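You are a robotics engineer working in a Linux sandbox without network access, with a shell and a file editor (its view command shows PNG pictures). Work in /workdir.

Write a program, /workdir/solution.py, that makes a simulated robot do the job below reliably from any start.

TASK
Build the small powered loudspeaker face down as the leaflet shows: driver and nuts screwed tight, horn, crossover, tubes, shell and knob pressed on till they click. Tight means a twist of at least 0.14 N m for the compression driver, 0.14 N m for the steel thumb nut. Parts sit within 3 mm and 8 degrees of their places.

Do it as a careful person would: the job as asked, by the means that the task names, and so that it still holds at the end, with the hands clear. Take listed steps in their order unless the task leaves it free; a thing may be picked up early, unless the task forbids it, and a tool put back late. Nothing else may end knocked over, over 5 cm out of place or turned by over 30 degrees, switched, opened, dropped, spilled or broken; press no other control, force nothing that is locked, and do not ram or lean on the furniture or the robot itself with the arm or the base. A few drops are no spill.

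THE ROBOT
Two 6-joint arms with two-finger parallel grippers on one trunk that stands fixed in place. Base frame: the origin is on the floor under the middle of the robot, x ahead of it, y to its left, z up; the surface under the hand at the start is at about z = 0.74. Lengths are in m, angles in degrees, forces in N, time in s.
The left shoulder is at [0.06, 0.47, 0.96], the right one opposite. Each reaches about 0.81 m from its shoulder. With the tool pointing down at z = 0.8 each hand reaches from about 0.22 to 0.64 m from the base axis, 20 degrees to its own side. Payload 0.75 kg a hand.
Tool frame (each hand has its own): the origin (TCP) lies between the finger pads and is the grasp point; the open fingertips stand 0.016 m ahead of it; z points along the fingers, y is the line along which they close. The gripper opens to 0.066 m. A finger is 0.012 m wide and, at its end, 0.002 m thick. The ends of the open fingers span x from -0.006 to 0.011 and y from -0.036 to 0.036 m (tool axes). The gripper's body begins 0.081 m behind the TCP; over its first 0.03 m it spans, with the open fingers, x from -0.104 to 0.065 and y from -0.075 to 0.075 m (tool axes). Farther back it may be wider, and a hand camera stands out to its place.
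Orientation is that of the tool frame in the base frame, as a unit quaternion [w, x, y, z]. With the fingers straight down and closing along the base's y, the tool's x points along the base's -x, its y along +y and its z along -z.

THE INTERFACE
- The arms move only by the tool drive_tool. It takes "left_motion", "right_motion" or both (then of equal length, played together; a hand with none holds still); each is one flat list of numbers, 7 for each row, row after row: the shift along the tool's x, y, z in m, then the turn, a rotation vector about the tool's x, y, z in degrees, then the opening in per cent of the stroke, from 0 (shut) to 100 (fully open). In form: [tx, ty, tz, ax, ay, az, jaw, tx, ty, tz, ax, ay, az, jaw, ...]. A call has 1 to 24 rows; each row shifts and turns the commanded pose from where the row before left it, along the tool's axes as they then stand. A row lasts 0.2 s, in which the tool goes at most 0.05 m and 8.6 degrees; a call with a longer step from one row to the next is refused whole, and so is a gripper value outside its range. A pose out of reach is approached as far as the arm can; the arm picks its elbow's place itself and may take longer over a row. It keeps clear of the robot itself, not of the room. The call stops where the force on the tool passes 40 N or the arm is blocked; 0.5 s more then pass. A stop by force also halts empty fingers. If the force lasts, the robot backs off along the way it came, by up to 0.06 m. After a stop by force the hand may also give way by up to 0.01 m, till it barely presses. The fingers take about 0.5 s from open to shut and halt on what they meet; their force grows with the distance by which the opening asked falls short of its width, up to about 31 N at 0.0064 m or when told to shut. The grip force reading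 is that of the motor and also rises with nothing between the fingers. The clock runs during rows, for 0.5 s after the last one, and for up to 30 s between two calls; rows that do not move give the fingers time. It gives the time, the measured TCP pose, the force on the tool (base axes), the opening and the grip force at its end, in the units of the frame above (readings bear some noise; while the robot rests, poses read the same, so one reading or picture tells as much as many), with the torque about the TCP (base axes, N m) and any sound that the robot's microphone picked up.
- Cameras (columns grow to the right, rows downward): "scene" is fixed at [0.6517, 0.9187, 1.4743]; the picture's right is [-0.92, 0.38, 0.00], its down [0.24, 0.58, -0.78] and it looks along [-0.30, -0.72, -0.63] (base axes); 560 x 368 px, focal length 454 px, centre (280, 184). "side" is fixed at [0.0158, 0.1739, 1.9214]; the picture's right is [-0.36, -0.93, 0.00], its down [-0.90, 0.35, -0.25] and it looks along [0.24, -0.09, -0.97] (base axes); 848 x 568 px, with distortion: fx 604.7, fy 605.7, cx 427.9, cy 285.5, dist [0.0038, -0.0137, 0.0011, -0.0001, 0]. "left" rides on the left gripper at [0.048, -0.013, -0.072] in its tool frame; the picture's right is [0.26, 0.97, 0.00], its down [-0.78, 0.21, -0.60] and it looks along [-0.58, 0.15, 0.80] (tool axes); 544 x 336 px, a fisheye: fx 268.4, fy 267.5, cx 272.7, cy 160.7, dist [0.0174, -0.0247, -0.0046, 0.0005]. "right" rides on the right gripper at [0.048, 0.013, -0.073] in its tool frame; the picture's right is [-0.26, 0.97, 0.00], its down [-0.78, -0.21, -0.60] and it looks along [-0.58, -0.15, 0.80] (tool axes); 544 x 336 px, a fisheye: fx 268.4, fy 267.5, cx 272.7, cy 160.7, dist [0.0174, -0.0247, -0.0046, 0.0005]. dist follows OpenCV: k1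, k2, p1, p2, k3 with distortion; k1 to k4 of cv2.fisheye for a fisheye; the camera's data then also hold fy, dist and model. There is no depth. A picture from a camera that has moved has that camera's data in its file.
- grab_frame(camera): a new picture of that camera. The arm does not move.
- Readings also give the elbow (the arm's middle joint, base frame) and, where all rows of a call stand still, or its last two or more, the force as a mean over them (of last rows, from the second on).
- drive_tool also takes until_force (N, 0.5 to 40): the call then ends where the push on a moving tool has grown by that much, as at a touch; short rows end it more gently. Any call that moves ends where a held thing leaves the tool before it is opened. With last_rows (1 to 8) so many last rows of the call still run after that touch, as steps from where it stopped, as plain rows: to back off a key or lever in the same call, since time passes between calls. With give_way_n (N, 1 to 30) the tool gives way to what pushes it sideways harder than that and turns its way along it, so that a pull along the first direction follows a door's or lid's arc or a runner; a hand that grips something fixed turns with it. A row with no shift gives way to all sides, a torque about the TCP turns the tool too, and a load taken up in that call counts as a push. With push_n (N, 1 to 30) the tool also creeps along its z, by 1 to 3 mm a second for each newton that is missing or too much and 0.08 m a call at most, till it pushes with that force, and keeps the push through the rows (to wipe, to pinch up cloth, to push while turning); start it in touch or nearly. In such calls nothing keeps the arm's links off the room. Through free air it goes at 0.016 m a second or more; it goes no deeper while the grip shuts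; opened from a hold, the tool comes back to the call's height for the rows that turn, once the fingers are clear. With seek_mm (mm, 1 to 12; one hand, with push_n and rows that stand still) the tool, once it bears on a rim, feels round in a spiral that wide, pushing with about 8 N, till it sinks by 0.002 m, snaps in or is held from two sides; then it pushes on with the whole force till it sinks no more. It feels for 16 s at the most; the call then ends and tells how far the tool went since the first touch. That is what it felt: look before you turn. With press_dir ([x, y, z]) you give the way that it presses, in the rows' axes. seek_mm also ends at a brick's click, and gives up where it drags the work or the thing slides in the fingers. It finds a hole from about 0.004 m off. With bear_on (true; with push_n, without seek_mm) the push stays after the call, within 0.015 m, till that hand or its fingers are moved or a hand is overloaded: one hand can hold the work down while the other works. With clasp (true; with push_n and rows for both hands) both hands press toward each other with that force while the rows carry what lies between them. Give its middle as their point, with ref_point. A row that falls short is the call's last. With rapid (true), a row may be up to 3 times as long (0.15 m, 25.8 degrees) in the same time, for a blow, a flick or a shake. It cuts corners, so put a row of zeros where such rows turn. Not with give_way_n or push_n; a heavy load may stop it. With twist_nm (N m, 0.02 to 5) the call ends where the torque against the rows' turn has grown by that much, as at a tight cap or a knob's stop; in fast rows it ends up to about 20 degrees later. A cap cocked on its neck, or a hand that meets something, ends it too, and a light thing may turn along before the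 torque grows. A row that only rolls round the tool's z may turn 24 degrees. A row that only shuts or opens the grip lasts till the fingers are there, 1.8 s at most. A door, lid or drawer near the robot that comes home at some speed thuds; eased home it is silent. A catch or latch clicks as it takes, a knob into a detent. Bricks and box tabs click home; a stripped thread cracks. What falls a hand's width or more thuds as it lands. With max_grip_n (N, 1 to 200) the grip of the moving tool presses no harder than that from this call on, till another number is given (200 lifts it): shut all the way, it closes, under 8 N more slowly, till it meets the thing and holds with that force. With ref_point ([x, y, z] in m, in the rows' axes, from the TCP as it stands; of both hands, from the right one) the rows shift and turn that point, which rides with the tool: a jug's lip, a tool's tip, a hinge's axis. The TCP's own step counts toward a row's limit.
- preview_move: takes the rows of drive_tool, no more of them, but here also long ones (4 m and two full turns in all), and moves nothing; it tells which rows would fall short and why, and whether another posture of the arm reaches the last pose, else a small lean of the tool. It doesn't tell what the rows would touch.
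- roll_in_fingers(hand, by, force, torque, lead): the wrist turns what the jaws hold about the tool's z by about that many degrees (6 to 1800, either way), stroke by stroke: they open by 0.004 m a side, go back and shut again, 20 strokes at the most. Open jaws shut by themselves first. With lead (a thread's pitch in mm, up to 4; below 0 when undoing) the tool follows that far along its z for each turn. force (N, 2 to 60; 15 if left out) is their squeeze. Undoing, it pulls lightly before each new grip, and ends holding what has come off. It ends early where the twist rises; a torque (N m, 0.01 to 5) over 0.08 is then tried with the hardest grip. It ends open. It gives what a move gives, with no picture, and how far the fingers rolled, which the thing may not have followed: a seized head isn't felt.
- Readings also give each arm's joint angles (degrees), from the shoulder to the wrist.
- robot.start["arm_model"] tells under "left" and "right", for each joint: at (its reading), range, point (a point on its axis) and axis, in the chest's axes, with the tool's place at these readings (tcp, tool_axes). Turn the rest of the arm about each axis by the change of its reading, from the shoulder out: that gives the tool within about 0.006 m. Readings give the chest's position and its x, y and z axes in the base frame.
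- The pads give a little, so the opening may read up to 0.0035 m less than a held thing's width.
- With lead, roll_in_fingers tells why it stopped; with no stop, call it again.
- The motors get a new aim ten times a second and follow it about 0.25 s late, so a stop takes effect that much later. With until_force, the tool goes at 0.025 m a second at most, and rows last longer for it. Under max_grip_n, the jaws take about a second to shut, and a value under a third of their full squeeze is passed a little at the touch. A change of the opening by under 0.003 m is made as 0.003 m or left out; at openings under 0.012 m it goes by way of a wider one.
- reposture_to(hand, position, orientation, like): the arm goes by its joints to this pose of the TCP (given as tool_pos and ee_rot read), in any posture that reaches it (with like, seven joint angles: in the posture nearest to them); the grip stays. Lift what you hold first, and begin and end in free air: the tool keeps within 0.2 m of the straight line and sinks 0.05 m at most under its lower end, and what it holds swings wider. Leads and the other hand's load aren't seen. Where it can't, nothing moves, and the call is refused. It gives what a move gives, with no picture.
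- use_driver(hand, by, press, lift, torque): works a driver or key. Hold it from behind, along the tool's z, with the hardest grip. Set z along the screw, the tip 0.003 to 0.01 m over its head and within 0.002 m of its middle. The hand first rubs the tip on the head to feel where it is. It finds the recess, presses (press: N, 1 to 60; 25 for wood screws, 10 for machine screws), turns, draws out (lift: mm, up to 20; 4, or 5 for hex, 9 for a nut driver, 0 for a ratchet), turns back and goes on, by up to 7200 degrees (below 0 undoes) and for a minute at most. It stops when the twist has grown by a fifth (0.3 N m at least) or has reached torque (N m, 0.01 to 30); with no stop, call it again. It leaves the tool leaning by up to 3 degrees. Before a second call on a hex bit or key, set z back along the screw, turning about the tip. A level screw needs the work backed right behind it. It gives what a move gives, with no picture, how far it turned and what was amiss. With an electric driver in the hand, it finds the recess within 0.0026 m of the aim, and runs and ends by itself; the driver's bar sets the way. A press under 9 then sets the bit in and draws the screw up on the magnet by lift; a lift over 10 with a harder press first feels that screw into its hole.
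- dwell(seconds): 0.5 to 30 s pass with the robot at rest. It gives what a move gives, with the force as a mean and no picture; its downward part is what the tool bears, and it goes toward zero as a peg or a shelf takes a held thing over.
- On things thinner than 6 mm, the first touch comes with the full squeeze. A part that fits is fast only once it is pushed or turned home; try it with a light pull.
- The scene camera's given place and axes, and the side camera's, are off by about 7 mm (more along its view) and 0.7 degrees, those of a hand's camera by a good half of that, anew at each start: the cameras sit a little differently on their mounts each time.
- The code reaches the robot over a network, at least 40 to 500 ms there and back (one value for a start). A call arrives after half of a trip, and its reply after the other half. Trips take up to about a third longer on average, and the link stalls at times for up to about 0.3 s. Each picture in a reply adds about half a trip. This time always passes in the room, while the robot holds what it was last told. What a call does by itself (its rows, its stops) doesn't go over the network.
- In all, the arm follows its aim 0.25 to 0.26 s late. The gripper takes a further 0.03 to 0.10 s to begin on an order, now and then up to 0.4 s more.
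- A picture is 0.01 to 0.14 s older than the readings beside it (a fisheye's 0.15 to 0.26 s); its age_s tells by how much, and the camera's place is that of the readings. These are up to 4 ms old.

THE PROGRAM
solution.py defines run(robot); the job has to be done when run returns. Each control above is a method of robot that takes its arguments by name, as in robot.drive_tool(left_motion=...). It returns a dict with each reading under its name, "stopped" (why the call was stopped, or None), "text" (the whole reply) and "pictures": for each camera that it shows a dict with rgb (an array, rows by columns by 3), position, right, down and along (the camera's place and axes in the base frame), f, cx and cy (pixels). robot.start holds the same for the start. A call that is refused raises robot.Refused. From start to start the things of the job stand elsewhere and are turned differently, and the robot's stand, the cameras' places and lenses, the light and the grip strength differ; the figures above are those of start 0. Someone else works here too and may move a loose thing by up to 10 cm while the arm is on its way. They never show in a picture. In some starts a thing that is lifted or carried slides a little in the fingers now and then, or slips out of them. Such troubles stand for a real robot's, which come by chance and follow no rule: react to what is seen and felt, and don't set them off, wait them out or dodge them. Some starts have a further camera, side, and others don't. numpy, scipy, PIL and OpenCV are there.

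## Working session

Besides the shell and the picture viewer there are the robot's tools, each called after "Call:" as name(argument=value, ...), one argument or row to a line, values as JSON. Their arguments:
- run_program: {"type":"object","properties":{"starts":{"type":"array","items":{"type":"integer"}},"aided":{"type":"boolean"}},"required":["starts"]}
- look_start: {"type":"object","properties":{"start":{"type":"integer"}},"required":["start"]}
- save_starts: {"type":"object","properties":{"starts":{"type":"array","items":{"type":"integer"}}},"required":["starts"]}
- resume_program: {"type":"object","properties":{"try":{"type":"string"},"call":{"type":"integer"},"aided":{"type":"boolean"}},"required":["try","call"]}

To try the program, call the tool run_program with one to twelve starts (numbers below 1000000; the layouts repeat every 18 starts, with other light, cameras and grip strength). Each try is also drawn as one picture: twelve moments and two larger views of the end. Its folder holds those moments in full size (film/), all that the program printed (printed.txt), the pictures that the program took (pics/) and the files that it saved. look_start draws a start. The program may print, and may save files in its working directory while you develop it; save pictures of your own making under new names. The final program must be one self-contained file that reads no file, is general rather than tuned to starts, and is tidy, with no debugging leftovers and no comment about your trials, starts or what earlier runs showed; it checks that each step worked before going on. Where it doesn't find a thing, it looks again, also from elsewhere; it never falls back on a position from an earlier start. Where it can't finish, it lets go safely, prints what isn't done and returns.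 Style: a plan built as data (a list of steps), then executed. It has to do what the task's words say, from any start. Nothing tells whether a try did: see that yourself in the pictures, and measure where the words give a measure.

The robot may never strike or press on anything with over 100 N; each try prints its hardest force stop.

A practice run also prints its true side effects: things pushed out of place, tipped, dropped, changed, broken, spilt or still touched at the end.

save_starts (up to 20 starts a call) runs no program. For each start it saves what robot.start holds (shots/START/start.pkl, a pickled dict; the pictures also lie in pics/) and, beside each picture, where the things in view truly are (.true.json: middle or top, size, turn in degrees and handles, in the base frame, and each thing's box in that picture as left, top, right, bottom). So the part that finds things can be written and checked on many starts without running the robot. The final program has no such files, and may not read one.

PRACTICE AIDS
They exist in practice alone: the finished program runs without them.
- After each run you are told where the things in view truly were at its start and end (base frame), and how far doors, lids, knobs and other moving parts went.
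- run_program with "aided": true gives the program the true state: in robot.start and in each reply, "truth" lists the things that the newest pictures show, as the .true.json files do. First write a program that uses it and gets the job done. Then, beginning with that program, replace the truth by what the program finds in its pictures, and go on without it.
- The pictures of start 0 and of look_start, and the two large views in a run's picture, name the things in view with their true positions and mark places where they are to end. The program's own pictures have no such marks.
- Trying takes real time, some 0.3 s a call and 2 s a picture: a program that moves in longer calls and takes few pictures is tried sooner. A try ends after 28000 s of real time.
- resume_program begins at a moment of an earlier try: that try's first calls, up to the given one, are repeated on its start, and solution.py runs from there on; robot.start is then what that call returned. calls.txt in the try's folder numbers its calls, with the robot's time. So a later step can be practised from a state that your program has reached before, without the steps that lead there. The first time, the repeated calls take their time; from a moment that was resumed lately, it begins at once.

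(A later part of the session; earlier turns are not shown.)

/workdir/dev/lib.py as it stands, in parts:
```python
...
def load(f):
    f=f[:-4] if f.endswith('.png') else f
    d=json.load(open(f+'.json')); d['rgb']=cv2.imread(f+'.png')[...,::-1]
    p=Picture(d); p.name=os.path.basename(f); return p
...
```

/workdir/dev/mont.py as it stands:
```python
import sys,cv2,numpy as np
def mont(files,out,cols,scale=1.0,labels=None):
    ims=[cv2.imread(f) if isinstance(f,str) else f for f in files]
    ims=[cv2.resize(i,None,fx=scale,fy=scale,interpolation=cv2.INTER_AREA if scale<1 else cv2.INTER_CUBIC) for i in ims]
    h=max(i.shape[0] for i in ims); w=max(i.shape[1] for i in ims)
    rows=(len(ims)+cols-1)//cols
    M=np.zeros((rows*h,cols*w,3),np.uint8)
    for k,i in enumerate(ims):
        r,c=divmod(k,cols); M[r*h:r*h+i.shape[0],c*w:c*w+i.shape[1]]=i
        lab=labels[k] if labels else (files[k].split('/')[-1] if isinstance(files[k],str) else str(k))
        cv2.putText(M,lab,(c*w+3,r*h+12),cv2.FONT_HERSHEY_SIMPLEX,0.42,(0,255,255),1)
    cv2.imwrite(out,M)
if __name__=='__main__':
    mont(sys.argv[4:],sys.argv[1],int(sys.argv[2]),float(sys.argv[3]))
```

```bash
cd /workdir; cat src/d_vision.py src/e_kinematics.py
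```

```text
# ---------------------------------------------------------------- pictures

class Picture:
    """One picture with its lens and the camera pose that came with it."""

    def __init__(self, data):
        self.rgb = np.asarray(data["rgb"], np.float32)
        self.smooth = cv2.GaussianBlur(self.rgb, (0, 0), 0.6)
        self.height, self.width = self.rgb.shape[:2]
        self.focal = np.array([data["f"], data.get("fy", data["f"])])
        self.centre = np.array([data["cx"], data["cy"]]) - 0.5
        self.fisheye = data.get("model") == "fisheye"
        self.dist = np.r_[data.get("dist", np.zeros(5))]
        u, _, vt = np.linalg.svd(np.c_[data["right"], data["down"], data["along"]])
        self.read = pose(data["position"], u @ vt)
        self.pose = self.read
        self.usable = np.ones((self.height, self.width), np.uint8)
        if self.fisheye:
            rows, columns = np.indices(self.usable.shape)
            self.usable[np.hypot(columns - self.centre[0], rows - self.centre[1]) > 0.5 * self.width - 4] = 0
        self.usable[:2] = self.usable[-2:] = self.usable[:, :2] = self.usable[:, -2:] = 0

    def bend(self, r):
        """Distorted radius of the angle (fisheye) or tangent (other lenses) r."""
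        k, s = self.dist, r * r
        return r * (1 + s * (k[0] + s * (k[1] + (s * (k[2] + s * k[3]) if self.fisheye else 0))))

    def project(self, points):
        """Pixels of points in the camera frame; far outside the picture for those behind it."""
        side = np.maximum(np.hypot(points[..., 0], points[..., 1]), 1e-9)
        angle = np.arctan2(side, points[..., 2])
        limit = 1.3 if self.fisheye else 0.9
        radius = self.bend(np.minimum(angle, limit) if self.fisheye else np.tan(np.minimum(angle, limit)))
        radius = radius + np.maximum(angle - limit, 0)
        return points[..., :2] * (radius / side)[..., None] * self.focal + self.centre

    def rays(self, pixels):
        flat = (np.asarray(pixels, float) - self.centre) / self.focal
        radius = np.maximum(np.linalg.norm(flat, axis=-1), 1e-9)
        r = np.minimum(radius, 1.3)
        for _ in range(5):
            r = np.minimum(r * radius / self.bend(r), 1.3)
        angle = r if self.fisheye else np.arctan(r)
        return np.concatenate([flat * (np.sin(angle) / radius)[..., None], np.cos(angle)[..., None]], -1)

    def sample(self, image, pixels, how=cv2.INTER_LINEAR):
        grid = np.asarray(pixels, np.float32)
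        if grid.size == 0:
            return np.zeros(grid.shape[:-1] + image.shape[2:], image.dtype)
        flat = grid.reshape(-1, 2)
        flat = np.pad(flat, ((0, -len(flat) % 512), (0, 0))).reshape(-1, 512, 2)
        values = cv2.remap(image, flat, None, how, borderMode=cv2.BORDER_CONSTANT)
        return values.reshape(-1, *image.shape[2:])[:grid.size // 2].reshape(grid.shape[:-1] + image.shape[2:])

    def sees(self, pixels):
        return self.sample(self.usable, pixels, cv2.INTER_NEAREST) > 0


def cast_all(bodies, rays):
    """First hits of camera rays on bodies, which are pairs of a shape and its pose in the camera frame."""
    depth, material, face = np.full(len(rays), np.inf), np.zeros(len(rays), int), np.zeros(len(rays), int)
    for shape, place in bodies:
        t, m, f = shape.cast(inverse(place)[:3, 3], rays @ place[:3, :3])
        nearer = t < depth
        depth[nearer], material[nearer], face[nearer] = t[nearer], m[nearer], f[nearer]
    return depth, material, face


class Edges:
    """The edges of one body that a picture should show, and the picture's edges found across them."""

    def __init__(self, picture, shape, place, others=(), spacing=3.0, backdrop="table"):
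        self.picture, self.place = picture, place
        eye = inverse(place)[:3, 3]
        near = np.linalg.norm(np.clip(eye, shape.corners.min(0), shape.corners.max(0)) - eye)
        points, directions = shape.outline(eye, spacing * max(near, 0.07) / picture.focal[0])
        seen = apply(place, points)
        pixels = picture.project(seen)
        tangent = picture.project(seen + 1e-4 * directions @ place[:3, :3].T) - pixels
        distance = np.linalg.norm(seen, axis=1)
        keep = picture.sees(pixels) & (np.linalg.norm(tangent, axis=1) > 0.3e-4 * picture.focal[0] / distance)
        points, seen, pixels, distance = points[keep], seen[keep], pixels[keep], distance[keep]
        normal = unit(tangent[keep]) @ np.array([[0.0, 1.0], [-1.0, 0.0]])
        rays = np.vstack([unit(seen), picture.rays(pixels - 0.7 * normal), picture.rays(pixels + 0.7 * normal)])
        depth, material, face = (a.reshape(3, -1) for a in cast_all([(shape, place), *others], rays))
        material = np.where(np.isfinite(depth), material, MATERIALS.index(backdrop))
        alike = material[1] == material[2]
        with np.errstate(invalid="ignore"):
            gap = np.abs(depth[1] - depth[2]) > 4 * MM
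        keep = (depth[0] > distance - 0.6 * MM) & (~alike | (face[1] != face[2]))
        keep &= np.isfinite(depth[1:]).any(0) & (depth[1:].min(0) > distance - 6 * MM)
        self.points, self.seen, self.pixels, self.normal = points[keep], seen[keep], pixels[keep], normal[keep]
        self.material, self.distance = material[1:, keep], distance[keep]
        change = PALETTE[self.material[1]] - PALETTE[self.material[0]]
        self.signed = np.linalg.norm(np.nan_to_num(change), axis=1) > 50
        self.change = unit(np.nan_to_num(change))
        self.weight = np.where(self.signed, 1.0, np.where(alike[keep], np.where(gap[keep], 0.3, 0.2), 0.7))

    def __len__(self):
        return len(self.points)

    def rate(self, slope, level):
        """How much a colour slope across each edge looks like that edge, from 0 to 1."""
        size = np.linalg.norm(slope, axis=-1)
        along = np.maximum(np.einsum("n...c,nc->n...", slope, self.change), 0)
        signed = self.signed.reshape((-1,) + (1,) * (size.ndim - 1))
        strength = np.where(signed, along * along / np.maximum(size, 1e-6), size) / (2.5 + 0.03 * level)
        return strength ** 2 / (1 + strength ** 2), size

    def search(self, reach):
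        """Finds the likeliest edges within reach pixels along each normal."""
        steps = np.arange(-reach - 2, reach + 3.0)
        line = self.pixels[:, None] + steps[None, :, None] * self.normal[:, None]
        tangent = (self.normal @ np.array([[0.0, -1.0], [1.0, 0.0]]))[:, None]
        profile = sum(self.picture.sample(self.picture.smooth, line + k * tangent) for k in (-1, 0, 1)) / 3
        usable = self.picture.sees(line)
        score, size = self.rate((profile[:, 2:] - profile[:, :-2]) / 2, profile[:, 1:-1].mean(-1))
        before, here, after = size[:, :-2], size[:, 1:-1], size[:, 2:]
        peak = (here >= before) & (here > after) & usable[:, :-4] & usable[:, 4:]
        fine = steps[2:-2] + np.where(peak, 0.5 * (before - after) / np.minimum(before - 2 * here + after, -1e-6), 0)
        score = np.where(peak, score[:, 1:-1], 0)
        best = np.argsort(-score, axis=1)[:, :4]
        self.offsets, self.scores = np.take_along_axis(fine, best, 1), np.take_along_axis(score, best, 1)
        slopes = [(self.picture.project(self.seen + 1e-5 * axis) - self.pixels) / 1e-5 for axis in np.eye(3)]
        by_shift = np.stack([(s * self.normal).sum(1) for s in slopes], 1) @ self.place[:3, :3]
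        self.jacobian = np.c_[by_shift, np.cross(self.points, by_shift)]
        return self

    def match(self, moved, blur):
        """Offsets still to go and their weights, when the edges have moved so far along their normals."""
        miss = self.offsets - moved[:, None]
        share = self.scores * np.exp(-0.5 * (miss / blur) ** 2)
        total = share.sum(1)
        return (share * miss).sum(1) / np.maximum(total, 1e-9), self.weight * total / (total + 0.15)

    def support(self, blur=1.0):
        """Share of the expected edges that the picture shows."""
        if not len(self):
            return 0.0
        found = (self.scores * np.exp(-0.5 * (self.offsets / blur) ** 2)).max(1)
        return float(found @ self.weight / self.weight.sum())


def fit(scene_of, spread, reaches=(8, 4, 2), start=None, spacing=3.0, noise=1.2):
    """Fits parameters with a normal prior to pictures.

    scene_of(parameters) lists views; a view is (picture, bodies to fit, other bodies, backdrop).
    Returns the parameters, their covariance and the last Edges of each fitted body.
    """
    spread = np.asarray(spread, float)
    root = np.diag(spread) if spread.ndim == 1 else np.linalg.cholesky(spread)
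    x = np.zeros(len(root)) if start is None else np.linalg.solve(root, start)

    def places(values):
        return [place for view in scene_of(root @ values) for _, place in view[1]]

    def edges_at(values, reach):
        return [Edges(picture, *body, [*bodies[:i], *bodies[i + 1:], *others], spacing, backdrop).search(reach)
                for picture, bodies, others, backdrop in scene_of(root @ values) for i, body in enumerate(bodies)]

    for reach in reaches:
        edges, base = edges_at(x, reach), [inverse(p) for p in places(x)]
        chain = np.array([[small_step(b @ p) for b, p in zip(base, places(x + 1e-3 * axis))]
                          for axis in np.eye(len(x))]) / 1e-3
        slopes = [e.jacobian @ chain[:, i].T for i, e in enumerate(edges)]
        step = np.zeros(len(x))
        for blur in np.geomspace(max(0.6 * reach, 0.8), max(0.2 * reach, 0.6), 8):
            information, pull = np.eye(len(x)), -(x + step)
            for e, slope in zip(edges, slopes):
                miss, weight = e.match(slope @ step, blur)
                weight = weight / (noise * max(blur, 1.0)) ** 2
                information += slope.T @ (slope * weight[:, None])
                pull += slope.T @ (weight * miss)
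            step += np.linalg.solve(information, pull)
        x = x + step
    for e, slope in zip(edges, slopes):
        e.offsets = e.offsets - (slope @ step)[:, None]
    return root @ x, root @ np.linalg.inv(information) @ root.T, edges


def small_step(a):
    return np.r_[a[:3, 3], (a[2, 1] - a[1, 2]) / 2, (a[0, 2] - a[2, 0]) / 2, (a[1, 0] - a[0, 1]) / 2]


def best_shifts(edges, reach, stride=2, count=3):
    """Shifts in pixels, best first, that lay the expected edges on those of the picture, with their scores."""
    picture = edges[0].picture
    blurred = cv2.GaussianBlur(picture.rgb, (0, 0), 0.6 * stride)
    gradient = [cv2.Sobel(blurred, cv2.CV_32F, *order, ksize=1) * 0.5 * picture.usable[..., None]
                for order in ((1, 0), (0, 1))]
    steps = np.arange(-(reach // stride), reach // stride + 1) * stride
    shifts = np.stack(np.meshgrid(steps, steps), -1)
    total = np.zeros(shifts.shape[:2])
    for e in edges:
        where = e.pixels[:, None, None] + shifts
        slope = sum(picture.sample(g, where) * e.normal[:, k, None, None, None].astype(np.float32)
                    for k, g in enumerate(gradient))
        score, _ = e.rate(0.7 * slope, picture.sample(blurred.mean(-1), where))
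        total += np.tensordot(e.weight, score, 1)
    total /= max(sum(e.weight.sum() for e in edges), 1e-6)
    peaks = np.argwhere(total >= cv2.dilate(total, np.ones((3, 3))))
    peaks = sorted(peaks, key=lambda p: -total[p[0], p[1]])[:count]
    return [(shifts[r, c].astype(float), float(total[r, c])) for r, c in peaks]


# ---------------------------------------------------------------- kinematics

DOWN = np.diag([-1.0, 1.0, -1.0])
TURNING = (0, 1, 3, 4, 5, 6)


class Kinematics:
    """Six joints: base, shoulder, elbow, forearm roll, wrist and tool roll, in radians, alike for both arms."""

    def __init__(self, model, chest):
        points, at = np.array(model["point"]), np.radians(model["at"])
        self.shoulder = points[1] + chest
        self.signs = np.array([1, 1, 1, 1, 1, 1.0])
        self.signs[[0, 3, 5]] = np.sign(model["axis"][0][2])
        upper = points[3] - points[1]
        self.upper, self.fore = norm(upper), norm(points[5] - points[3])
        self.hand = norm(model["tcp"] - points[5])
        self.crook = np.arcsin(upper @ about("z", np.degrees(at[0] * self.signs[0]))[:, 0] / self.upper) - at[1]
        self.limits = np.sort(np.radians(model["range"])[list(TURNING)] * self.signs[:, None], 1)

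    def chain(self, q):
        """The tool's pose, and a point and the axis of each joint."""
        links = ((0, 0, 0), self.upper * np.array([np.sin(self.crook), 0, np.cos(self.crook)]), (0, 0, self.fore),
                 (0, 0, 0), (0, 0, self.hand), (0, 0, 0))
        rotation, position, points, axes = np.eye(3), self.shoulder, [], []
        for angle, axis, link in zip(q, np.eye(3)[[2, 1, 1, 2, 1, 2]], links):
            points.append(position)
            axes.append(rotation @ axis)
            rotation = rotation @ turn(axis * angle)
            position = position + rotation @ link
        return pose(position, rotation), np.array(points), np.array(axes)

    def forward(self, q):
        return self.chain(q)[0]

    def jacobian(self, q):
        tool, points, axes = self.chain(q)
        return np.c_[np.cross(axes, tool[:3, 3] - points), axes].T

    def stretch(self, tool):
        """Distance from the shoulder to the wrist."""
        return norm(tool[:3, 3] - self.hand * tool[:3, 2] - self.shoulder)

    def solve(self, tool):
        """Joint angles with the elbow up and the forearm rolled least; a far pose gives a straight arm."""
        wrist = tool[:3, 3] - self.hand * tool[:3, 2] - self.shoulder
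        base = np.arctan2(wrist[1], wrist[0])
        cosine = (wrist @ wrist - self.upper ** 2 - self.fore ** 2) / (2 * self.upper * self.fore)
        bend = np.arccos(np.clip(cosine, -1, 1))
        lean = np.arctan2(np.hypot(wrist[0], wrist[1]), wrist[2]) - np.arctan2(
            self.fore * np.sin(bend), self.upper + self.fore * np.cos(bend))
        rest = (turn((0, 0, base)) @ turn((0, lean + bend, 0))).T @ tool[:3, :3]
        side = 1.0 if rest[0, 2] >= 0 else -1.0
        return np.array([base, lean - self.crook, bend + self.crook, np.arctan2(side * rest[1, 2], side * rest[0, 2]),
                         side * np.arccos(np.clip(rest[2, 2], -1, 1)), np.arctan2(side * rest[2, 1], -side * rest[2, 0])])

    def margin(self, q):
        """Degrees to the nearest joint limit."""
        return float(np.degrees(np.minimum(q - self.limits[:, 0], self.limits[:, 1] - q).min()))


def tool_of(reply, hand):
    w, x, y, z = reply[hand + "_ee_rot"]
    return pose(reply[hand + "_tool_pos"], Rotation.from_quat([x, y, z, w]).as_matrix())
```

```bash
cd /workdir; cat dev/lib.py dev/models.py dev/xlib.py; cat dev/m4.py
```

```text
"""dev loader: executes the src modules in one namespace"""
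import glob,json,pickle,sys,time,os
for _f in sorted(glob.glob('/workdir/src/*.py')):
    exec(compile(open(_f).read(),_f,'exec'),globals())
from mont import mont
np.set_printoptions(suppress=True,precision=3,linewidth=200)
def load(f):
    f=f[:-4] if f.endswith('.png') else f
    d=json.load(open(f+'.json')); d['rgb']=cv2.imread(f+'.png')[...,::-1]
    p=Picture(d); p.name=os.path.basename(f); return p
def draw(pic,edges,scale=2,crop=None,matches=False):
    im=cv2.resize(pic.rgb.astype(np.uint8)[...,::-1],None,fx=scale,fy=scale,interpolation=cv2.INTER_CUBIC)
    for e in edges:
        ok=(e.scores*np.exp(-.5*e.offsets**2)).max(1)>0.3 if hasattr(e,'scores') and len(e) else np.ones(len(e),bool)
        for p,o in zip(e.pixels,ok):
            cv2.circle(im,tuple(np.rint(((p+.5)*scale-.5)*8).astype(int)),6,(255,255,0) if o else (0,0,255),-1,cv2.LINE_AA,3)
    if crop is not None: im=im[max(0,int(crop[1]*scale)):int(crop[3]*scale),max(0,int(crop[0]*scale)):int(crop[2]*scale)]
    return im
def ortho(pic,place,z,x0,x1,y0,y1,res):
    """view of plane z (mm) of a body; place = body in camera; x right, y up"""
    X,Y=np.meshgrid(np.arange(x0,x1,res),np.arange(y1,y0,-res))
    P=np.stack([X,Y,0*X+z],-1)*MM
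    im=pic.sample(pic.rgb,pic.project(apply(place,P)),cv2.INTER_CUBIC).clip(0,255).astype(np.uint8)[...,::-1].copy()
    for x in range(int(np.ceil(x0/10))*10,int(x1),10):
        for y in range(int(np.ceil(y0/10))*10,int(y1),10):
            cv2.circle(im,(int((x-x0)/res),int((y1-y)/res)),2 if x%50==0 and y%50==0 else 1,(0,0,255) if x%50==0 and y%50==0 else (255,255,0),-1)
    return im
def shots(run):
    """pictures of a run (needs log.pkl) with the last readings before each"""
    log=pickle.load(open(f'/workdir/runs/{run}/log.pkl','rb'))
    files=sorted(f for f in glob.glob(f'/workdir/runs/{run}/pics/*.png') if '/000_' not in f)
    out=[];last=log[0][2]
    for n,kw,r in log[1:]:
        if 'left_tool_pos' in r: last=r
        if n=='grab_frame':
            p=load(files[len(out)]); p.hand=kw['camera']; p.reply=last; p.truth=r.get('truth'); out.append(p)
    return out,log
from scipy.spatial import cKDTree
def _outline(shape,eye,spacing,ref):
    """outline of shape with the sample counts of ref"""
    key=round(np.log(spacing)*4); spacing=np.exp(key/4); parts=[]
    def line(a,b,a0,b0):
        n=max(1,int(round(norm(b0-a0)/spacing))); return a+(np.arange(n)[:,None]+.5)/n*(b-a)
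    for (a,b),(a0,b0) in zip(shape.lines,ref.lines): parts.append(line(a,b,a0,b0))
    for (x,y,z,r),r0 in zip(shape.rings,ref.rings):
        n=max(8,int(2*np.pi*r0[3]/spacing)); a=np.arange(n)*2*np.pi/n
        parts.append(np.c_[x+r*np.cos(a),y+r*np.sin(a),z+0*a])
    def ends(c,side):
        x,y,r0,r1,z0,z1,_=c; away=np.hypot(eye[0]-x,eye[1]-y); at=r0+(r1-r0)*(eye[2]-z0)/(z1-z0)
        a=np.arctan2(eye[1]-y,eye[0]-x)+side*np.arccos(np.clip(at/away,-1,1))
        return [np.array([x+r*np.cos(a),y+r*np.sin(a),z]) for r,z in((r0,z0),(r1,z1))], z1-z0>1.5e-3 and abs(at)<away
    for c,c0 in zip(shape.cones,ref.cones):
        for side in(-1,1):
            e0,ok=ends(c0,side)
            if ok: parts.append(line(*ends(c,side)[0],*e0))
    return np.vstack(parts)
def fit_model(make,params,scene_of,spread,start=None,reaches=(6,4,3,2,2),spacing=3.0):
    """params: name->(value,sigma) ; scene_of(shape,x)"""
    names=[n for n in params if params[n][1]>0]; sig=np.array([params[n][1] for n in names]); ns=len(names)
    spread=np.asarray(spread,float); x=np.zeros(ns+len(spread))
    if start is not None: x[ns:]=start/spread
    def vals(u): 
        d={n:v[0] for n,v in params.items()}; d.update({n:params[n][0]+s*a for n,s,a in zip(names,sig,u)}); return d
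    for reach in reaches:
        sh=make(**vals(x[:ns])); shs=[make(**vals(x[:ns]+0.02*np.eye(ns)[k])) for k in range(ns)]
        pl=lambda v:[p for view in scene_of(sh,v*spread) for _,p in view[1]]
        ed=[];own=[]
        for pic,bodies,others,bd in scene_of(sh,x[ns:]*spread):
            for i,b in enumerate(bodies):
                ed.append(Edges(pic,*b,[*bodies[:i],*bodies[i+1:],*others],spacing,bd).search(reach)); own.append(b[0] is sh)
        base=[inverse(p) for p in pl(x[ns:])]
        chain=np.array([[small_step(b@p) for b,p in zip(base,pl(x[ns:]+1e-3*a))] for a in np.eye(len(spread))])/1e-3
        slopes=[]
        for i,e in enumerate(ed):
            J=np.zeros((len(e),ns))
            if own[i] and len(e):
                eye=inverse(e.place)[:3,3]; near=norm(np.clip(eye,sh.corners.min(0),sh.corners.max(0))-eye); sp=spacing*max(near,.07)/e.picture.focal[0]
                idx=cKDTree(_outline(sh,eye,sp,sh)).query(e.points)[1]
                for k in range(ns): J[:,k]=((_outline(shs[k],eye,sp,sh)[idx]-e.points)*e.jacobian[:,:3]).sum(1)/0.02
            slopes.append(np.c_[J,e.jacobian@chain[:,i].T])
        step=np.zeros(len(x))
        for blur in np.geomspace(max(.6*reach,.8),max(.2*reach,.6),8):
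            I,g=np.eye(len(x)),-(x+step)
            for e,s in zip(ed,slopes):
                m,w=e.match(s@step,blur); w=w/(1.2*max(blur,1))**2; I+=s.T@(s*w[:,None]); g+=s.T@(w*m)
            step+=np.linalg.solve(I,g)
        x=x+step
    sd=np.sqrt(np.diag(np.linalg.inv(I)))[:ns]*sig; v=vals(x[:ns])
    print(' '.join(f'{n}={v[n]:.2f}({s:.2f})' for n,s in zip(names,sd)))
    return v,x[ns:]*spread,ed
from lib import *
def baffle(L,W,cl,top,lx,ly,lw,lh,sx,sy,wx,wr,pitch,sr,st,pr,pt,cx,cy,cr,ch,gr,gt,hx,ha,hb,ra,rb,rw,rh,rla,rlb,tx,ty,tr,th):
    s=Shape().box('black',0,0,L,W,0,cl).box('wood',0,0,L,W,cl,top).spot('black',wx,0,wr,top)
    s.box('black',hx,0,ha,hb,top,top+.1,edges=BOX_EDGES[4:8])
    for k in(-1,1):
        s.box('wood',0,k*ly,lx,lw,top,top+lh).box('wood',k*sx,0,lw,sy,top,top+lh)
        s.cone('steel',wx+k*pitch,k*pitch,sr,top,st).cone('white',wx+k*pitch,-k*pitch,pr,top,top+pt)
        s.cone('white',cx,k*cy,cr,top,top+ch).cone('white',cx,k*cy,gr,top+ch,top+gt)
        s.box('black',hx+k*ra,0,rw,rla,top,top+rh).box('black',hx,k*rb,rlb,rw,top,top+rh)
        s.cone('black',tx,k*ty,tr,top,top+th)
    return s
def woofer(t,pitch,hr,r0,r1,z1,mr,m0,m1,br,sw,sa,sb,sz):
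    s=Shape().box('plate',0,0,120,120,0,t).cone('black',0,0,r0,t,z1,r1).cone('brass',0,0,br,z1,m0).cone('black',0,0,mr,m0,m1).cone('brass',0,0,br,m1,56)
    for i,j in itertools.product((-1,1),(-1,1)): s.spot('steel',i*pitch,j*pitch,hr,t)
    for a in range(4):
        c=[(sa-3,-sw,t),(sa,-sw,t),(sa,sw,t),(sa-3,sw,t),(sb-3,-sw,sz),(sb,-sw,sz),(sb,sw,sz),(sb-3,sw,sz)]
        s.hull('plate',np.array(c)@about('z',90*a).T,[(1,5),(2,6),(1,2)])
    return s
def amp(u,t,pitch,hr,bx,bw,bl,bt,kx,ky,kr,kt,nr,nt,ix,iy,ir):
    s=Shape().box('plate',0,0,176,120,u,t).box('blue',bx,0,bw,bl,t,bt).cone('steel',kx,ky,kr,t,kt).cone('steel',kx,ky,nr,t,t+nt).spot('black',ix,iy,ir,t)
    for k in(-1,1): s.spot('steel',k*pitch,0,hr,t)
    return s
def horn(t,a,b,r,z1,nr,z2,br,z3,cr,hr):
    return Shape().box('grey',0,0,60,80,0,t).box('grey',0,0,a,b,t,z1,(r,r)).cone('black',0,0,nr,z1,z2).cone('brass',0,0,br,z2,z3).cone('brass',0,0,br,z3,45,cr).spot('black',0,0,hr,45)
def driver(r,a,b,r2): return Shape().cone('steel',0,0,r,0,a).cone('black',0,0,26,a,b).cone('steel',0,0,r2,b,28)
def crossover(t,r,z,cr,cy,ca,cb,ch,pitch,hr):
    s=Shape().box('green',0,0,30,110,0,t).cone('copper',0,0,r,t,z).cone('green',0,0,cr,z,20)
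    for k in(-1,1): s.box('yellow',0,k*cy,ca,cb,t,ch).spot('steel',0,k*pitch,hr,t)
    return s
def nut(r,z,R,hr): return Shape().cone('steel',0,0,r,0,z).cone('steel',0,0,R,z,22).spot('bore',0,0,hr,22)
def knob(r,h): return Shape().cone('yellow',0,0,r,0,h)
def tube(r,l,b): return Shape().cone('red',0,0,r,0,l).spot('black',0,0,b,0).spot('black',0,0,b,l)
def shell(L,W,h,t,w,wx,wl,ww,pitch,sr,hz,ht,hl,hx,hw,py,pw):
    s=Shape(); a,b=wx-wl/2,wx+wl/2
    s.box('shell',(-L/2+a)/2,0,a+L/2,W,h-t,h).box('shell',(L/2+b)/2,0,L/2-b,W,h-t,h)
    for k in(-1,1):
        s.box('shell',wx,k*(W+ww)/4,wl,(W-ww)/2,h-t,h).box('shell',0,k*(W-w)/2,L,w,0,h-t).box('shell',k*(L-w)/2,0,w,W-2*w,0,h-t)
        s.cone('steel',wx+k*pitch,0,sr,h,110).box('orange',(L/2+hx-hw)/2,k*py,hx-hw-L/2,pw,hz-ht/2,hz+ht/2)
    return s.box('orange',hx-hw/2,0,hw,hl,hz-ht/2,hz+ht/2)
MAKE={'speaker baffle':baffle,'woofer':woofer,'amplifier plate':amp,'tweeter horn':horn,'compression driver':driver,'crossover board':crossover,'steel thumb nut':nut,'yellow volume knob':knob,'red port tube':tube,'rear shell':shell}
P0={baffle:dict(L=290,W=190,cl=3,top=18,lx=244,ly=85,lw=5,lh=7,sx=135,sy=144,wx=-68,wr=52,pitch=50,sr=2.5,st=38,pr=2.5,pt=9,cx=26,cy=48,cr=5,ch=6,gr=2,gt=14,hx=89,ha=46,hb=66,ra=33,rb=43,rw=4,rh=5,rla=60,rlb=48,tx=102,ty=65,tr=11,th=8),
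woofer:dict(t=3,pitch=50,hr=3.2,r0=52,r1=20,z1=35,mr=26,m0=38,m1=52,br=25,sw=6,sa=56,sb=24,sz=35),
amp:dict(u=8,t=3,pitch=78,hr=3.2,bx=-12,bw=44,bl=70,bt=33,kx=40,ky=25,kr=3,kt=16,nr=5,nt=2,ix=40,iy=-25,ir=11),
horn:dict(t=3,a=54,b=74,r=20,z1=22,nr=15,z2=35,br=12.5,z3=43,cr=11,hr=9),driver:dict(r=25,a=8,b=22,r2=25),
crossover:dict(t=2,r=12,z=18,cr=14,cy=28,ca=22,cb=12,ch=14,pitch=48,hr=2.5),nut:dict(r=8,z=10,R=10.5,hr=2.7),knob:dict(r=11,h=17),tube:dict(r=13,l=55,b=11),
shell:dict(L=290,W=190,h=92,t=6,w=5,wx=0,wl=130,ww=90,pitch=78,sr=2.5,hz=55,ht=12,hl=100,hx=175,hw=10,py=45,pw=10)}
PV={f.__name__:dict(v) for f,v in P0.items()}
if os.path.exists('params.pkl'):
    for k,v in pickle.load(open('params.pkl','rb')).items(): PV[k].update({a:b for a,b in v.items() if a in PV[k]})
def true_pose(t):
    x,y,z=t['centre']; n=t['name']
    if n=='red port tube': return flat_pose(x,y,z,t['yaw'])@pose(rotation=about('x',90))@pose((0,0,-.0275))
    T=flat_pose(x,y,.74,t['yaw'])
    return T@pose((-.015,0,0)) if n=='rear shell' else T
FING=np.array([[(-1.6,0,16),(8.5,0,16),(8.5,1.7,16),(-1.6,1.7,16),(-30,8,-65),(24,8,-65),(24,38,-65),(-30,38,-65)],[(19,5,-38),(27,6,-48),(28,7,-55),(20,8,-70),(19,36,-38),(27,36,-48),(28,36,-55),(20,40,-70)]])*MM
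def mask(p,m,w):
    k=np.zeros_like(p.usable)
    for sg in(-1,1):
        for c in FING:
            c=(c+[0,w/2,0])*[1,sg,1]; t=np.linspace(0,1,8)[:,None,None,None]; pts=(c[:,None]*t+c[None]*(1-t)).reshape(-1,3)
            cv2.fillConvexPoly(k,cv2.convexHull(np.rint(p.project(apply(inverse(m),pts))).astype(np.int32)),1)
    p.usable[cv2.dilate(k,np.ones((5,5)))>0]=0
import numpy as np, time, pickle, os
from scipy.spatial.transform import Rotation as Rot
def q2R(q): return Rot.from_quat([q[1],q[2],q[3],q[0]]).as_matrix()
def R2q(R):
    q=Rot.from_matrix(R).as_quat(); return [float(q[3]),float(q[0]),float(q[1]),float(q[2])]
def rz(a): return Rot.from_euler('z',a,degrees=True).as_matrix()
def ry(a): return Rot.from_euler('y',a,degrees=True).as_matrix()
def rx(a): return Rot.from_euler('x',a,degrees=True).as_matrix()
DOWN=np.diag([-1.,1,-1])
class Arm:
    def __init__(s,robot,h):
        s.r=robot; s.h=h; s.last=robot.start; s.jaw=100
    def pose(s): return np.array(s.last[s.h+'_tool_pos']),q2R(s.last[s.h+'_ee_rot'])
    def rows(s,p0,R0,p1,R1,jaw,step=0.04,ang=7,n=None):
        rv=Rot.from_matrix(R0.T@R1).as_rotvec(degrees=True)
        n=n or max(1,int(np.ceil(max(np.linalg.norm(p1-p0)/step,np.linalg.norm(rv)/ang))))
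        out=[];R=R0
        for i in range(n):
            out.append(list(R.T@(p1-p0)/n)+list(rv/n)+[jaw]); R=R@Rot.from_rotvec(rv/n,degrees=True).as_matrix()
        return out
    def drive(s,rows,**kw):
        for i in range(0,len(rows),24):
            s.last=s.r.drive_tool(**{s.h+'_motion':[float(v) for r in rows[i:i+24] for v in r]},**kw)
            if s.last['stopped']: print('STOP',s.last['stopped']); break
        return s.last
    def go(s,p,R,jaw=None,**kw):
        if jaw is not None: s.jaw=jaw
        p0,R0=s.pose(); r=s.drive(s.rows(p0,R0,np.array(p,float),R,s.jaw),**kw)
        p1,R1=s.pose()
        print(s.h,'go',np.round(p,3),'err mm',np.round((p1-p)*1e3,1),'deg',np.round(Rot.from_matrix(R1@R.T).as_rotvec(degrees=True),1),'F',r[s.h+'_wrist_force'],'t',r['clock'])
        return r
def thing(rep,name):
    return [t for t in rep['truth']['things'] if t['name']==name] if isinstance(rep['truth'],dict) else [t for t in rep['truth'] if t['name']==name]
def cam_local(h):
    sg=1 if h=='left' else -1
    right=np.array([0.26*sg,0.97,0]); along=np.array([-0.58,0.15*sg,0.80])
    along/=np.linalg.norm(along); right-=along*(right@along); right/=np.linalg.norm(right)
    return np.array([0.048,-0.013*sg,-0.072]),np.c_[right,np.cross(along,right),along]
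def wrist_dist(h,p,R):
    sh=np.array([0.06,0.47 if h=='left' else -0.47,0.96])
    return np.linalg.norm(np.array(p)-0.2*R[:,2]-sh)
def look(A,tgt,yaw,pitch,dist,v=-0.25,u=0,safe=None):
    Rt=rz(yaw)@ry(pitch)@DOWN
    c,Rc=cam_local(A.h)
    d=Rt@(Rc@np.array([u,v,1.0])); d/=np.linalg.norm(d)
    p=np.array(tgt)-dist*d-Rt@c
    if wrist_dist(A.h,p,Rt)>0.603: print('far',tgt,yaw,pitch,wrist_dist(A.h,p,Rt)); return
    if safe:
        p0,R0=A.pose(); 
        if np.linalg.norm((p-p0)[:2])>0.05:
            A.go([p0[0],p0[1],max(safe,p0[2])],R0); A.go([p[0],p[1],max(safe,p[2])],Rt)
    A.go(p,Rt)
    return A.r.grab_frame(camera=A.h)
class Rec:
    """records every reply (without pixels) in log.pkl"""
    def __init__(s,robot):
        s.r=robot; s.log=[]; s.start=robot.start; s.Refused=robot.Refused; s.add('start',{},robot.start)
    def add(s,name,kw,r):
        s.log.append((name,kw,{k:(v if k!='pictures' else {c:{a:b for a,b in p.items() if a!='rgb'} for c,p in v.items()}) for k,v in r.items()}))
    def __getattr__(s,name):
        def f(**kw):
            r=getattr(s.r,name)(**kw); s.add(name,kw,r); return r
        return f
    def save(s): pickle.dump(s.log,open('log.pkl','wb'))
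from lib import *
def mount0(st,h): return inverse(tool_of(st,h))@Picture(dict(st['pictures'][h],rgb=np.zeros((336,544,3)))).read
S,log=shots('006_start1')
views=[(S[i],'1'+S[i].hand,S[i].hand,S[i].reply,mount0(log[0][2],S[i].hand)) for i in (0,1,2,3,5,9,10,11,12,14)]
for s in (0,13,8,15):
    T,log=shots(f'007_start{s}')
    views+=[(p,f'{s}{p.hand}',p.hand,p.reply,mount0(log[0][2],p.hand)) for p in (T[1],T[4],T[8],T[-7],T[-3],T[-1])]
for s in range(18):
    st=pickle.load(open(f'/workdir/shots/{s}/start.pkl','rb'))
    views+=[(Picture(st['pictures'][h]),f'{s}{h}',h,st,mount0(st,h)) for h in('left','right')]
keys=sorted({v[1] for v in views})
def make(x0,x1,b0,b1,t1,gap,g1,t0):
    return Shape().hull('finger',[(b0,g1,-35),(b1,g1,-35),(b1,t1,-35),(b0,t1,-35),(x0,gap,16),(x1,gap,16),(x1,t0,16),(x0,t0,16)],BOX_EDGES[4:])
MIR=np.diag([1,-1,1,1.])
def view(sh,v,x):
    p,k,h,r,m=v; m=nudge(np.r_[x[:3],0,0,0])@m@nudge(np.r_[0,0,0,x[3:]]); w=r[h+'_grip_width']/2
    return (p,[(sh,inverse(m)@pose((0,w,0))),(sh,inverse(m)@pose((0,-w,0))@MIR)],[],'table')
def scene(sh,x): return [view(sh,v,x.reshape(-1,6)[keys.index(v[1])]) for v in views]
P=dict(x0=(-1.07,2),x1=(8.87,2),b0=(-19.5,3),b1=(18.7,3),t1=(24.6,8),gap=(0,.5),g1=(5.1,3),t0=(1.7,.3))
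sh=make(**{k:v[0] for k,v in P.items()}); st=[];SP=[.003]*3+[.005]*3
for k in keys:
    vs=[v for v in views if v[1]==k][:3]; res=[]
    for d in [(0,0,0),(0,0,5),(0,0,-5),(4,0,0),(-4,0,0),(0,4,0),(0,-4,0)]:
        x,C,ed=fit(lambda x:[view(sh,v,x) for v in vs],SP,(20,10,4,2),np.r_[d,0,0,0]*MM,5)
        res.append((np.mean([e.support() for e in ed]),x))
    sc=np.array([r[0] for r in res]); st.append(res[sc.argmax()][1]); print(k,sc.round(2),end='; ')
v,x,ed=fit_model(make,P,scene,np.tile(SP,len(keys)),np.concatenate(st),(4,3,2,2),5)
X=x.reshape(-1,6)*[1e3,1e3,1e3,57.3,57.3,57.3]; print(X.mean(0),X.std(0))
for h in('left','right'): print(h,X[[h in k for k in keys]].mean(0))
pickle.dump({v[1]:inverse(view(sh,v,x.reshape(-1,6)[keys.index(v[1])])[1][0][1]@pose((0,-v[3][v[2]+'_grip_width']/2,0))) for v in views},open('mounts.pkl','wb'))
M=pickle.load(open('mounts.pkl','rb'))
p=S[0]; p.rgb=255*(p.rgb/255)**0.5
pl=pose((0,.033,.016),about('x',5.7))@pose((0,0,-.016),np.array([[0,1,0],[0,0,1],[1,0,0.]]))
cv2.imwrite('/workdir/view/a.png',ortho(p,inverse(M['1left'])@pl,0,-80,30,-30,40,0.14))
```

```bash
cd /workdir; cat dev/m5.py; python3 -c "
import pickle
p=pickle.load(open('dev/params.pkl','rb'))
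for k,v in p.items(): print(k,{a:round(float(b),1) for a,b in v.items()})
"; cat shots/0/pics/000_scene.true.json | head -c 3500; nproc; free -g
```

```text
from models import *
M=pickle.load(open('mounts.pkl','rb'))
def getviews():
    V=[]
    for s,run in ((1,'005_start1'),(0,'007_start0'),(13,'007_start13'),(8,'007_start8'),(15,'007_start15')):
        st=pickle.load(open(f'/workdir/shots/{s}/start.pkl','rb')); th={}
        for c in('side','scene','left','right'):
            for t in json.load(open(f'/workdir/shots/{s}/pics/000_{c}.true.json'))['things']:
                if t['name'] in MAKE: th[(t['name'],tuple(t['centre']))]=t
        for f in sorted(glob.glob(f'/workdir/runs/{run}/pics/*.png')):
            if '/000_' in f: continue
            p=load(f); h=p.name[4:]; m=M[f'{s}{h}']; p.mount=m; p.start=s; p.hand=h
            p.tool=p.read@inverse(inverse(tool_of(st,h))@Picture(st['pictures'][h]).read); p.pose=p.tool@m; mask(p,m,.066)
            p.things=[(MAKE[t['name']].__name__,true_pose(t)) for t in th.values()]; V.append(p)
    return V
def shapes(): return {f.__name__:f(**PV[f.__name__]) for f in P0}
def visible(p,cam,SH):
    out=[]
    for i,(n,T) in enumerate(p.things):
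        pl=inverse(cam)@T
        if p.sees(p.project(apply(pl,SH[n].corners))).any(): out.append((i,n,pl))
    return out
if __name__=='__main__':
    V=getviews(); SH=shapes(); poses={}
    for p in V:
        B=[(SH[n],pl) for i,n,pl in visible(p,p.pose,SH)]
        ed=[Edges(p,*b,[],8) for b in B]; ed=[e for e in ed if len(e)]; best=(0,)
        for s,sc in best_shifts(ed,36,3,2):
            s=s/p.focal; D=nudge([0,0,0,-s[1],s[0],0])
            x,C,e2=fit(lambda x:[(p,[(a,nudge(x)@D@b) for a,b in B],[],'table')],[.008]*3+[.04]*3,(14,8,4,2),spacing=6)
            sup=sum(e.support()*e.weight.sum() for e in e2)/sum(e.weight.sum() for e in e2)
            if sup>best[0]: best=(sup,p.pose@inverse(nudge(x)@D))
        poses[p.start,p.name]=best; print(p.start,p.name,round(best[0],2),end='; ')
    pickle.dump(poses,open('poses.pkl','wb'))
baffle {'L': 289.2, 'W': 188.7, 'cl': 5.9, 'top': 19.3, 'lx': 241.2, 'ly': 86.7, 'lw': 1.4, 'lh': 6.5, 'sx': 135.6, 'sy': 140.5, 'wx': -68.0, 'wr': 51.7, 'pitch': 50.0, 'sr': 1.4, 'st': 38.0, 'pr': 2.0, 'pt': 11.6, 'cx': 24.0, 'cy': 47.0, 'cr': 4.9, 'ch': 5.4, 'gr': 1.6, 'gt': 12.9, 'hx': 88.0, 'ha': 45.6, 'hb': 65.6, 'ra': 32.8, 'rb': 42.7, 'rw': 3.4, 'rh': 6.2, 'rla': 59.6, 'rlb': 43.8, 'tx': 100.0, 'ty': 64.0, 'tr': 10.2, 'th': 6.4}
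woofer {'t': 3.6, 'pitch': 50.0, 'hr': 3.2, 'r0': 50.7, 'r1': 20.0, 'z1': 33.1, 'mr': 25.0, 'm0': 34.4, 'm1': 54.7, 'br': 24.9, 'sw': 6.2, 'sa': 55.0, 'sb': 24.0, 'sz': 35.0}
amp {'u': 12.1, 't': 14.8, 'pitch': 76.9, 'hr': 2.9, 'bx': -17.9, 'bw': 43.8, 'bl': 79.4, 'bt': 33.0, 'kx': 37.5, 'ky': 26.7, 'kr': 1.6, 'kt': 23.7, 'nr': 5.3, 'nt': -0.5, 'ix': 36.5, 'iy': -27.9, 'ir': 12.2}
horn {'t': 3.3, 'a': 52.2, 'b': 72.4, 'r': 22.2, 'z1': 21.8, 'nr': 14.9, 'z2': 36.2, 'br': 12.5, 'z3': 43.0, 'cr': 8.9, 'hr': 8.9}
driver {'r': 24.3, 'a': 11.6, 'b': 22.8, 'r2': 24.5}
crossover {'t': 1.7, 'r': 11.6, 'z': 20.0, 'cr': 13.1, 'cy': 27.0, 'ca': 21.0, 'cb': 11.2, 'ch': 13.7, 'pitch': 47.3, 'hr': 2.0}
nut {'r': 7.5, 'z': 11.9, 'R': 10.6, 'hr': 2.6}
knob {'r': 11.0, 'h': 16.7}
tube {'r': 13.3, 'l': 55.3, 'b': 11.0}
shell {'L': 290.0, 'W': 190.0, 'h': 92.3, 't': 0.6, 'w': 5.0, 'wx': 0.0, 'wl': 126.1, 'ww': 98.8, 'pitch': 77.0, 'sr': 1.4, 'hz': 59.5, 'ht': 17.2, 'hl': 103.7, 'hx': 176.2, 'hw': 9.1, 'py': 46.8, 'pw': 11.0}
{"time_s": 0.0, "things": [{"name": "speaker baffle", "centre": [0.44, 0.08, 0.759], "size": [0.29, 0.19, 0.038], "yaw": -90.0, "tilt": 0, "foot_top_z": [0.74, 0.778], "box": [175, 149, 287, 245]}, {"name": "woofer", "centre": [0.499, -0.163, 0.768], "size": [0.12, 0.12, 0.056], "yaw": -98.0, "tilt": 0, "foot_top_z": [0.74, 0.796], "box": [158, 127, 205, 164]}, {"name": "amplifier plate", "centre": [0.428, -0.381, 0.756], "size": [0.176, 0.12, 0.033], "yaw": 11.0, "tilt": 0, "foot_top_z": [0.74, 0.773], "box": [153, 89, 220, 120]}, {"name": "tweeter horn", "centre": [0.287, 0.001, 0.762], "size": [0.06, 0.08, 0.045], "yaw": 94.0, "tilt": 0, "foot_top_z": [0.74, 0.785], "box": [255, 146, 291, 173]}, {"name": "compression driver", "centre": [0.276, -0.227, 0.754], "size":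 [0.052, 0.052, 0.028], "yaw": -90.0, "tilt": 0, "foot_top_z": [0.74, 0.768], "box": [239, 109, 256, 125]}, {"name": "crossover board", "centre": [0.23, -0.354, 0.75], "size": [0.03, 0.11, 0.02], "yaw": 18.0, "tilt": 0, "foot_top_z": [0.74, 0.76], "box": [234, 91, 262, 107]}, {"name": "red port tube", "centre": [0.364, -0.188, 0.753], "size": [0.027, 0.026, 0.055], "yaw": 53.0, "tilt": 90, "foot_top_z": [0.74, 0.766], "box": [213, 124, 234, 135]}, {"name": "red port tube", "centre": [0.238, -0.1, 0.753], "size": [0.027, 0.026, 0.055], "yaw": 46.0, "tilt": 90, "foot_top_z": [0.74, 0.766], "box": [265, 129, 286, 142]}, {"name": "rear shell", "centre": [0.428, 0.454, 0.795], "size": [0.32, 0.19, 0.11], "yaw": 120.0, "tilt": 0, "foot_top_z": [0.74, 0.85], "box": [194, 214, 389, 368]}, {"name": "steel thumb nut", "centre": [0.233, 0.337, 0.751], "size": [0.021, 0.021, 0.022], "yaw": 60.0, "tilt": 0, "foot_top_z": [0.74, 0.762], "box": [349, 230, 359, 243]}, {"name": "steel thumb nut", "centre": [0.225, 0.105, 0.751], "size": [0.021, 0.021, 0.022], "yaw": -33.0, "tilt": 0, "foot_top_z": [0.74, 0.762], "box": [306, 170, 315, 181]}, {"name": "steel thumb nut", "centre": [0.323, -0.1, 0.751], "size": [0.021, 0.021, 0.022], "yaw": -102.0, "tilt": 0, "foot_top_z": [0.74, 0.762], "box": [243, 137, 251, 147]}, {"name": "steel thumb nut", "centre": [0.611, 0.05, 0.751], "size": [0.021, 0.021, 0.022], "yaw": 173.0, "tilt": 0, "foot_top_z": [0.74, 0.762], "box": [150, 195, 160, 207]}, {"name": "yellow volume knob", "centre": [0.288, 0.207, 0.748], "size": [0.022, 0.022, 0.017], "yaw": -124.0, "tilt": 0, "foot_top_z": [0.74, 0.757], "box": [301, 202, 310, 213]}]}2
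               total        used        free      shared  buff/cache   available
Mem:               3           0           3           0           0           3
Swap:              0           0           0
```

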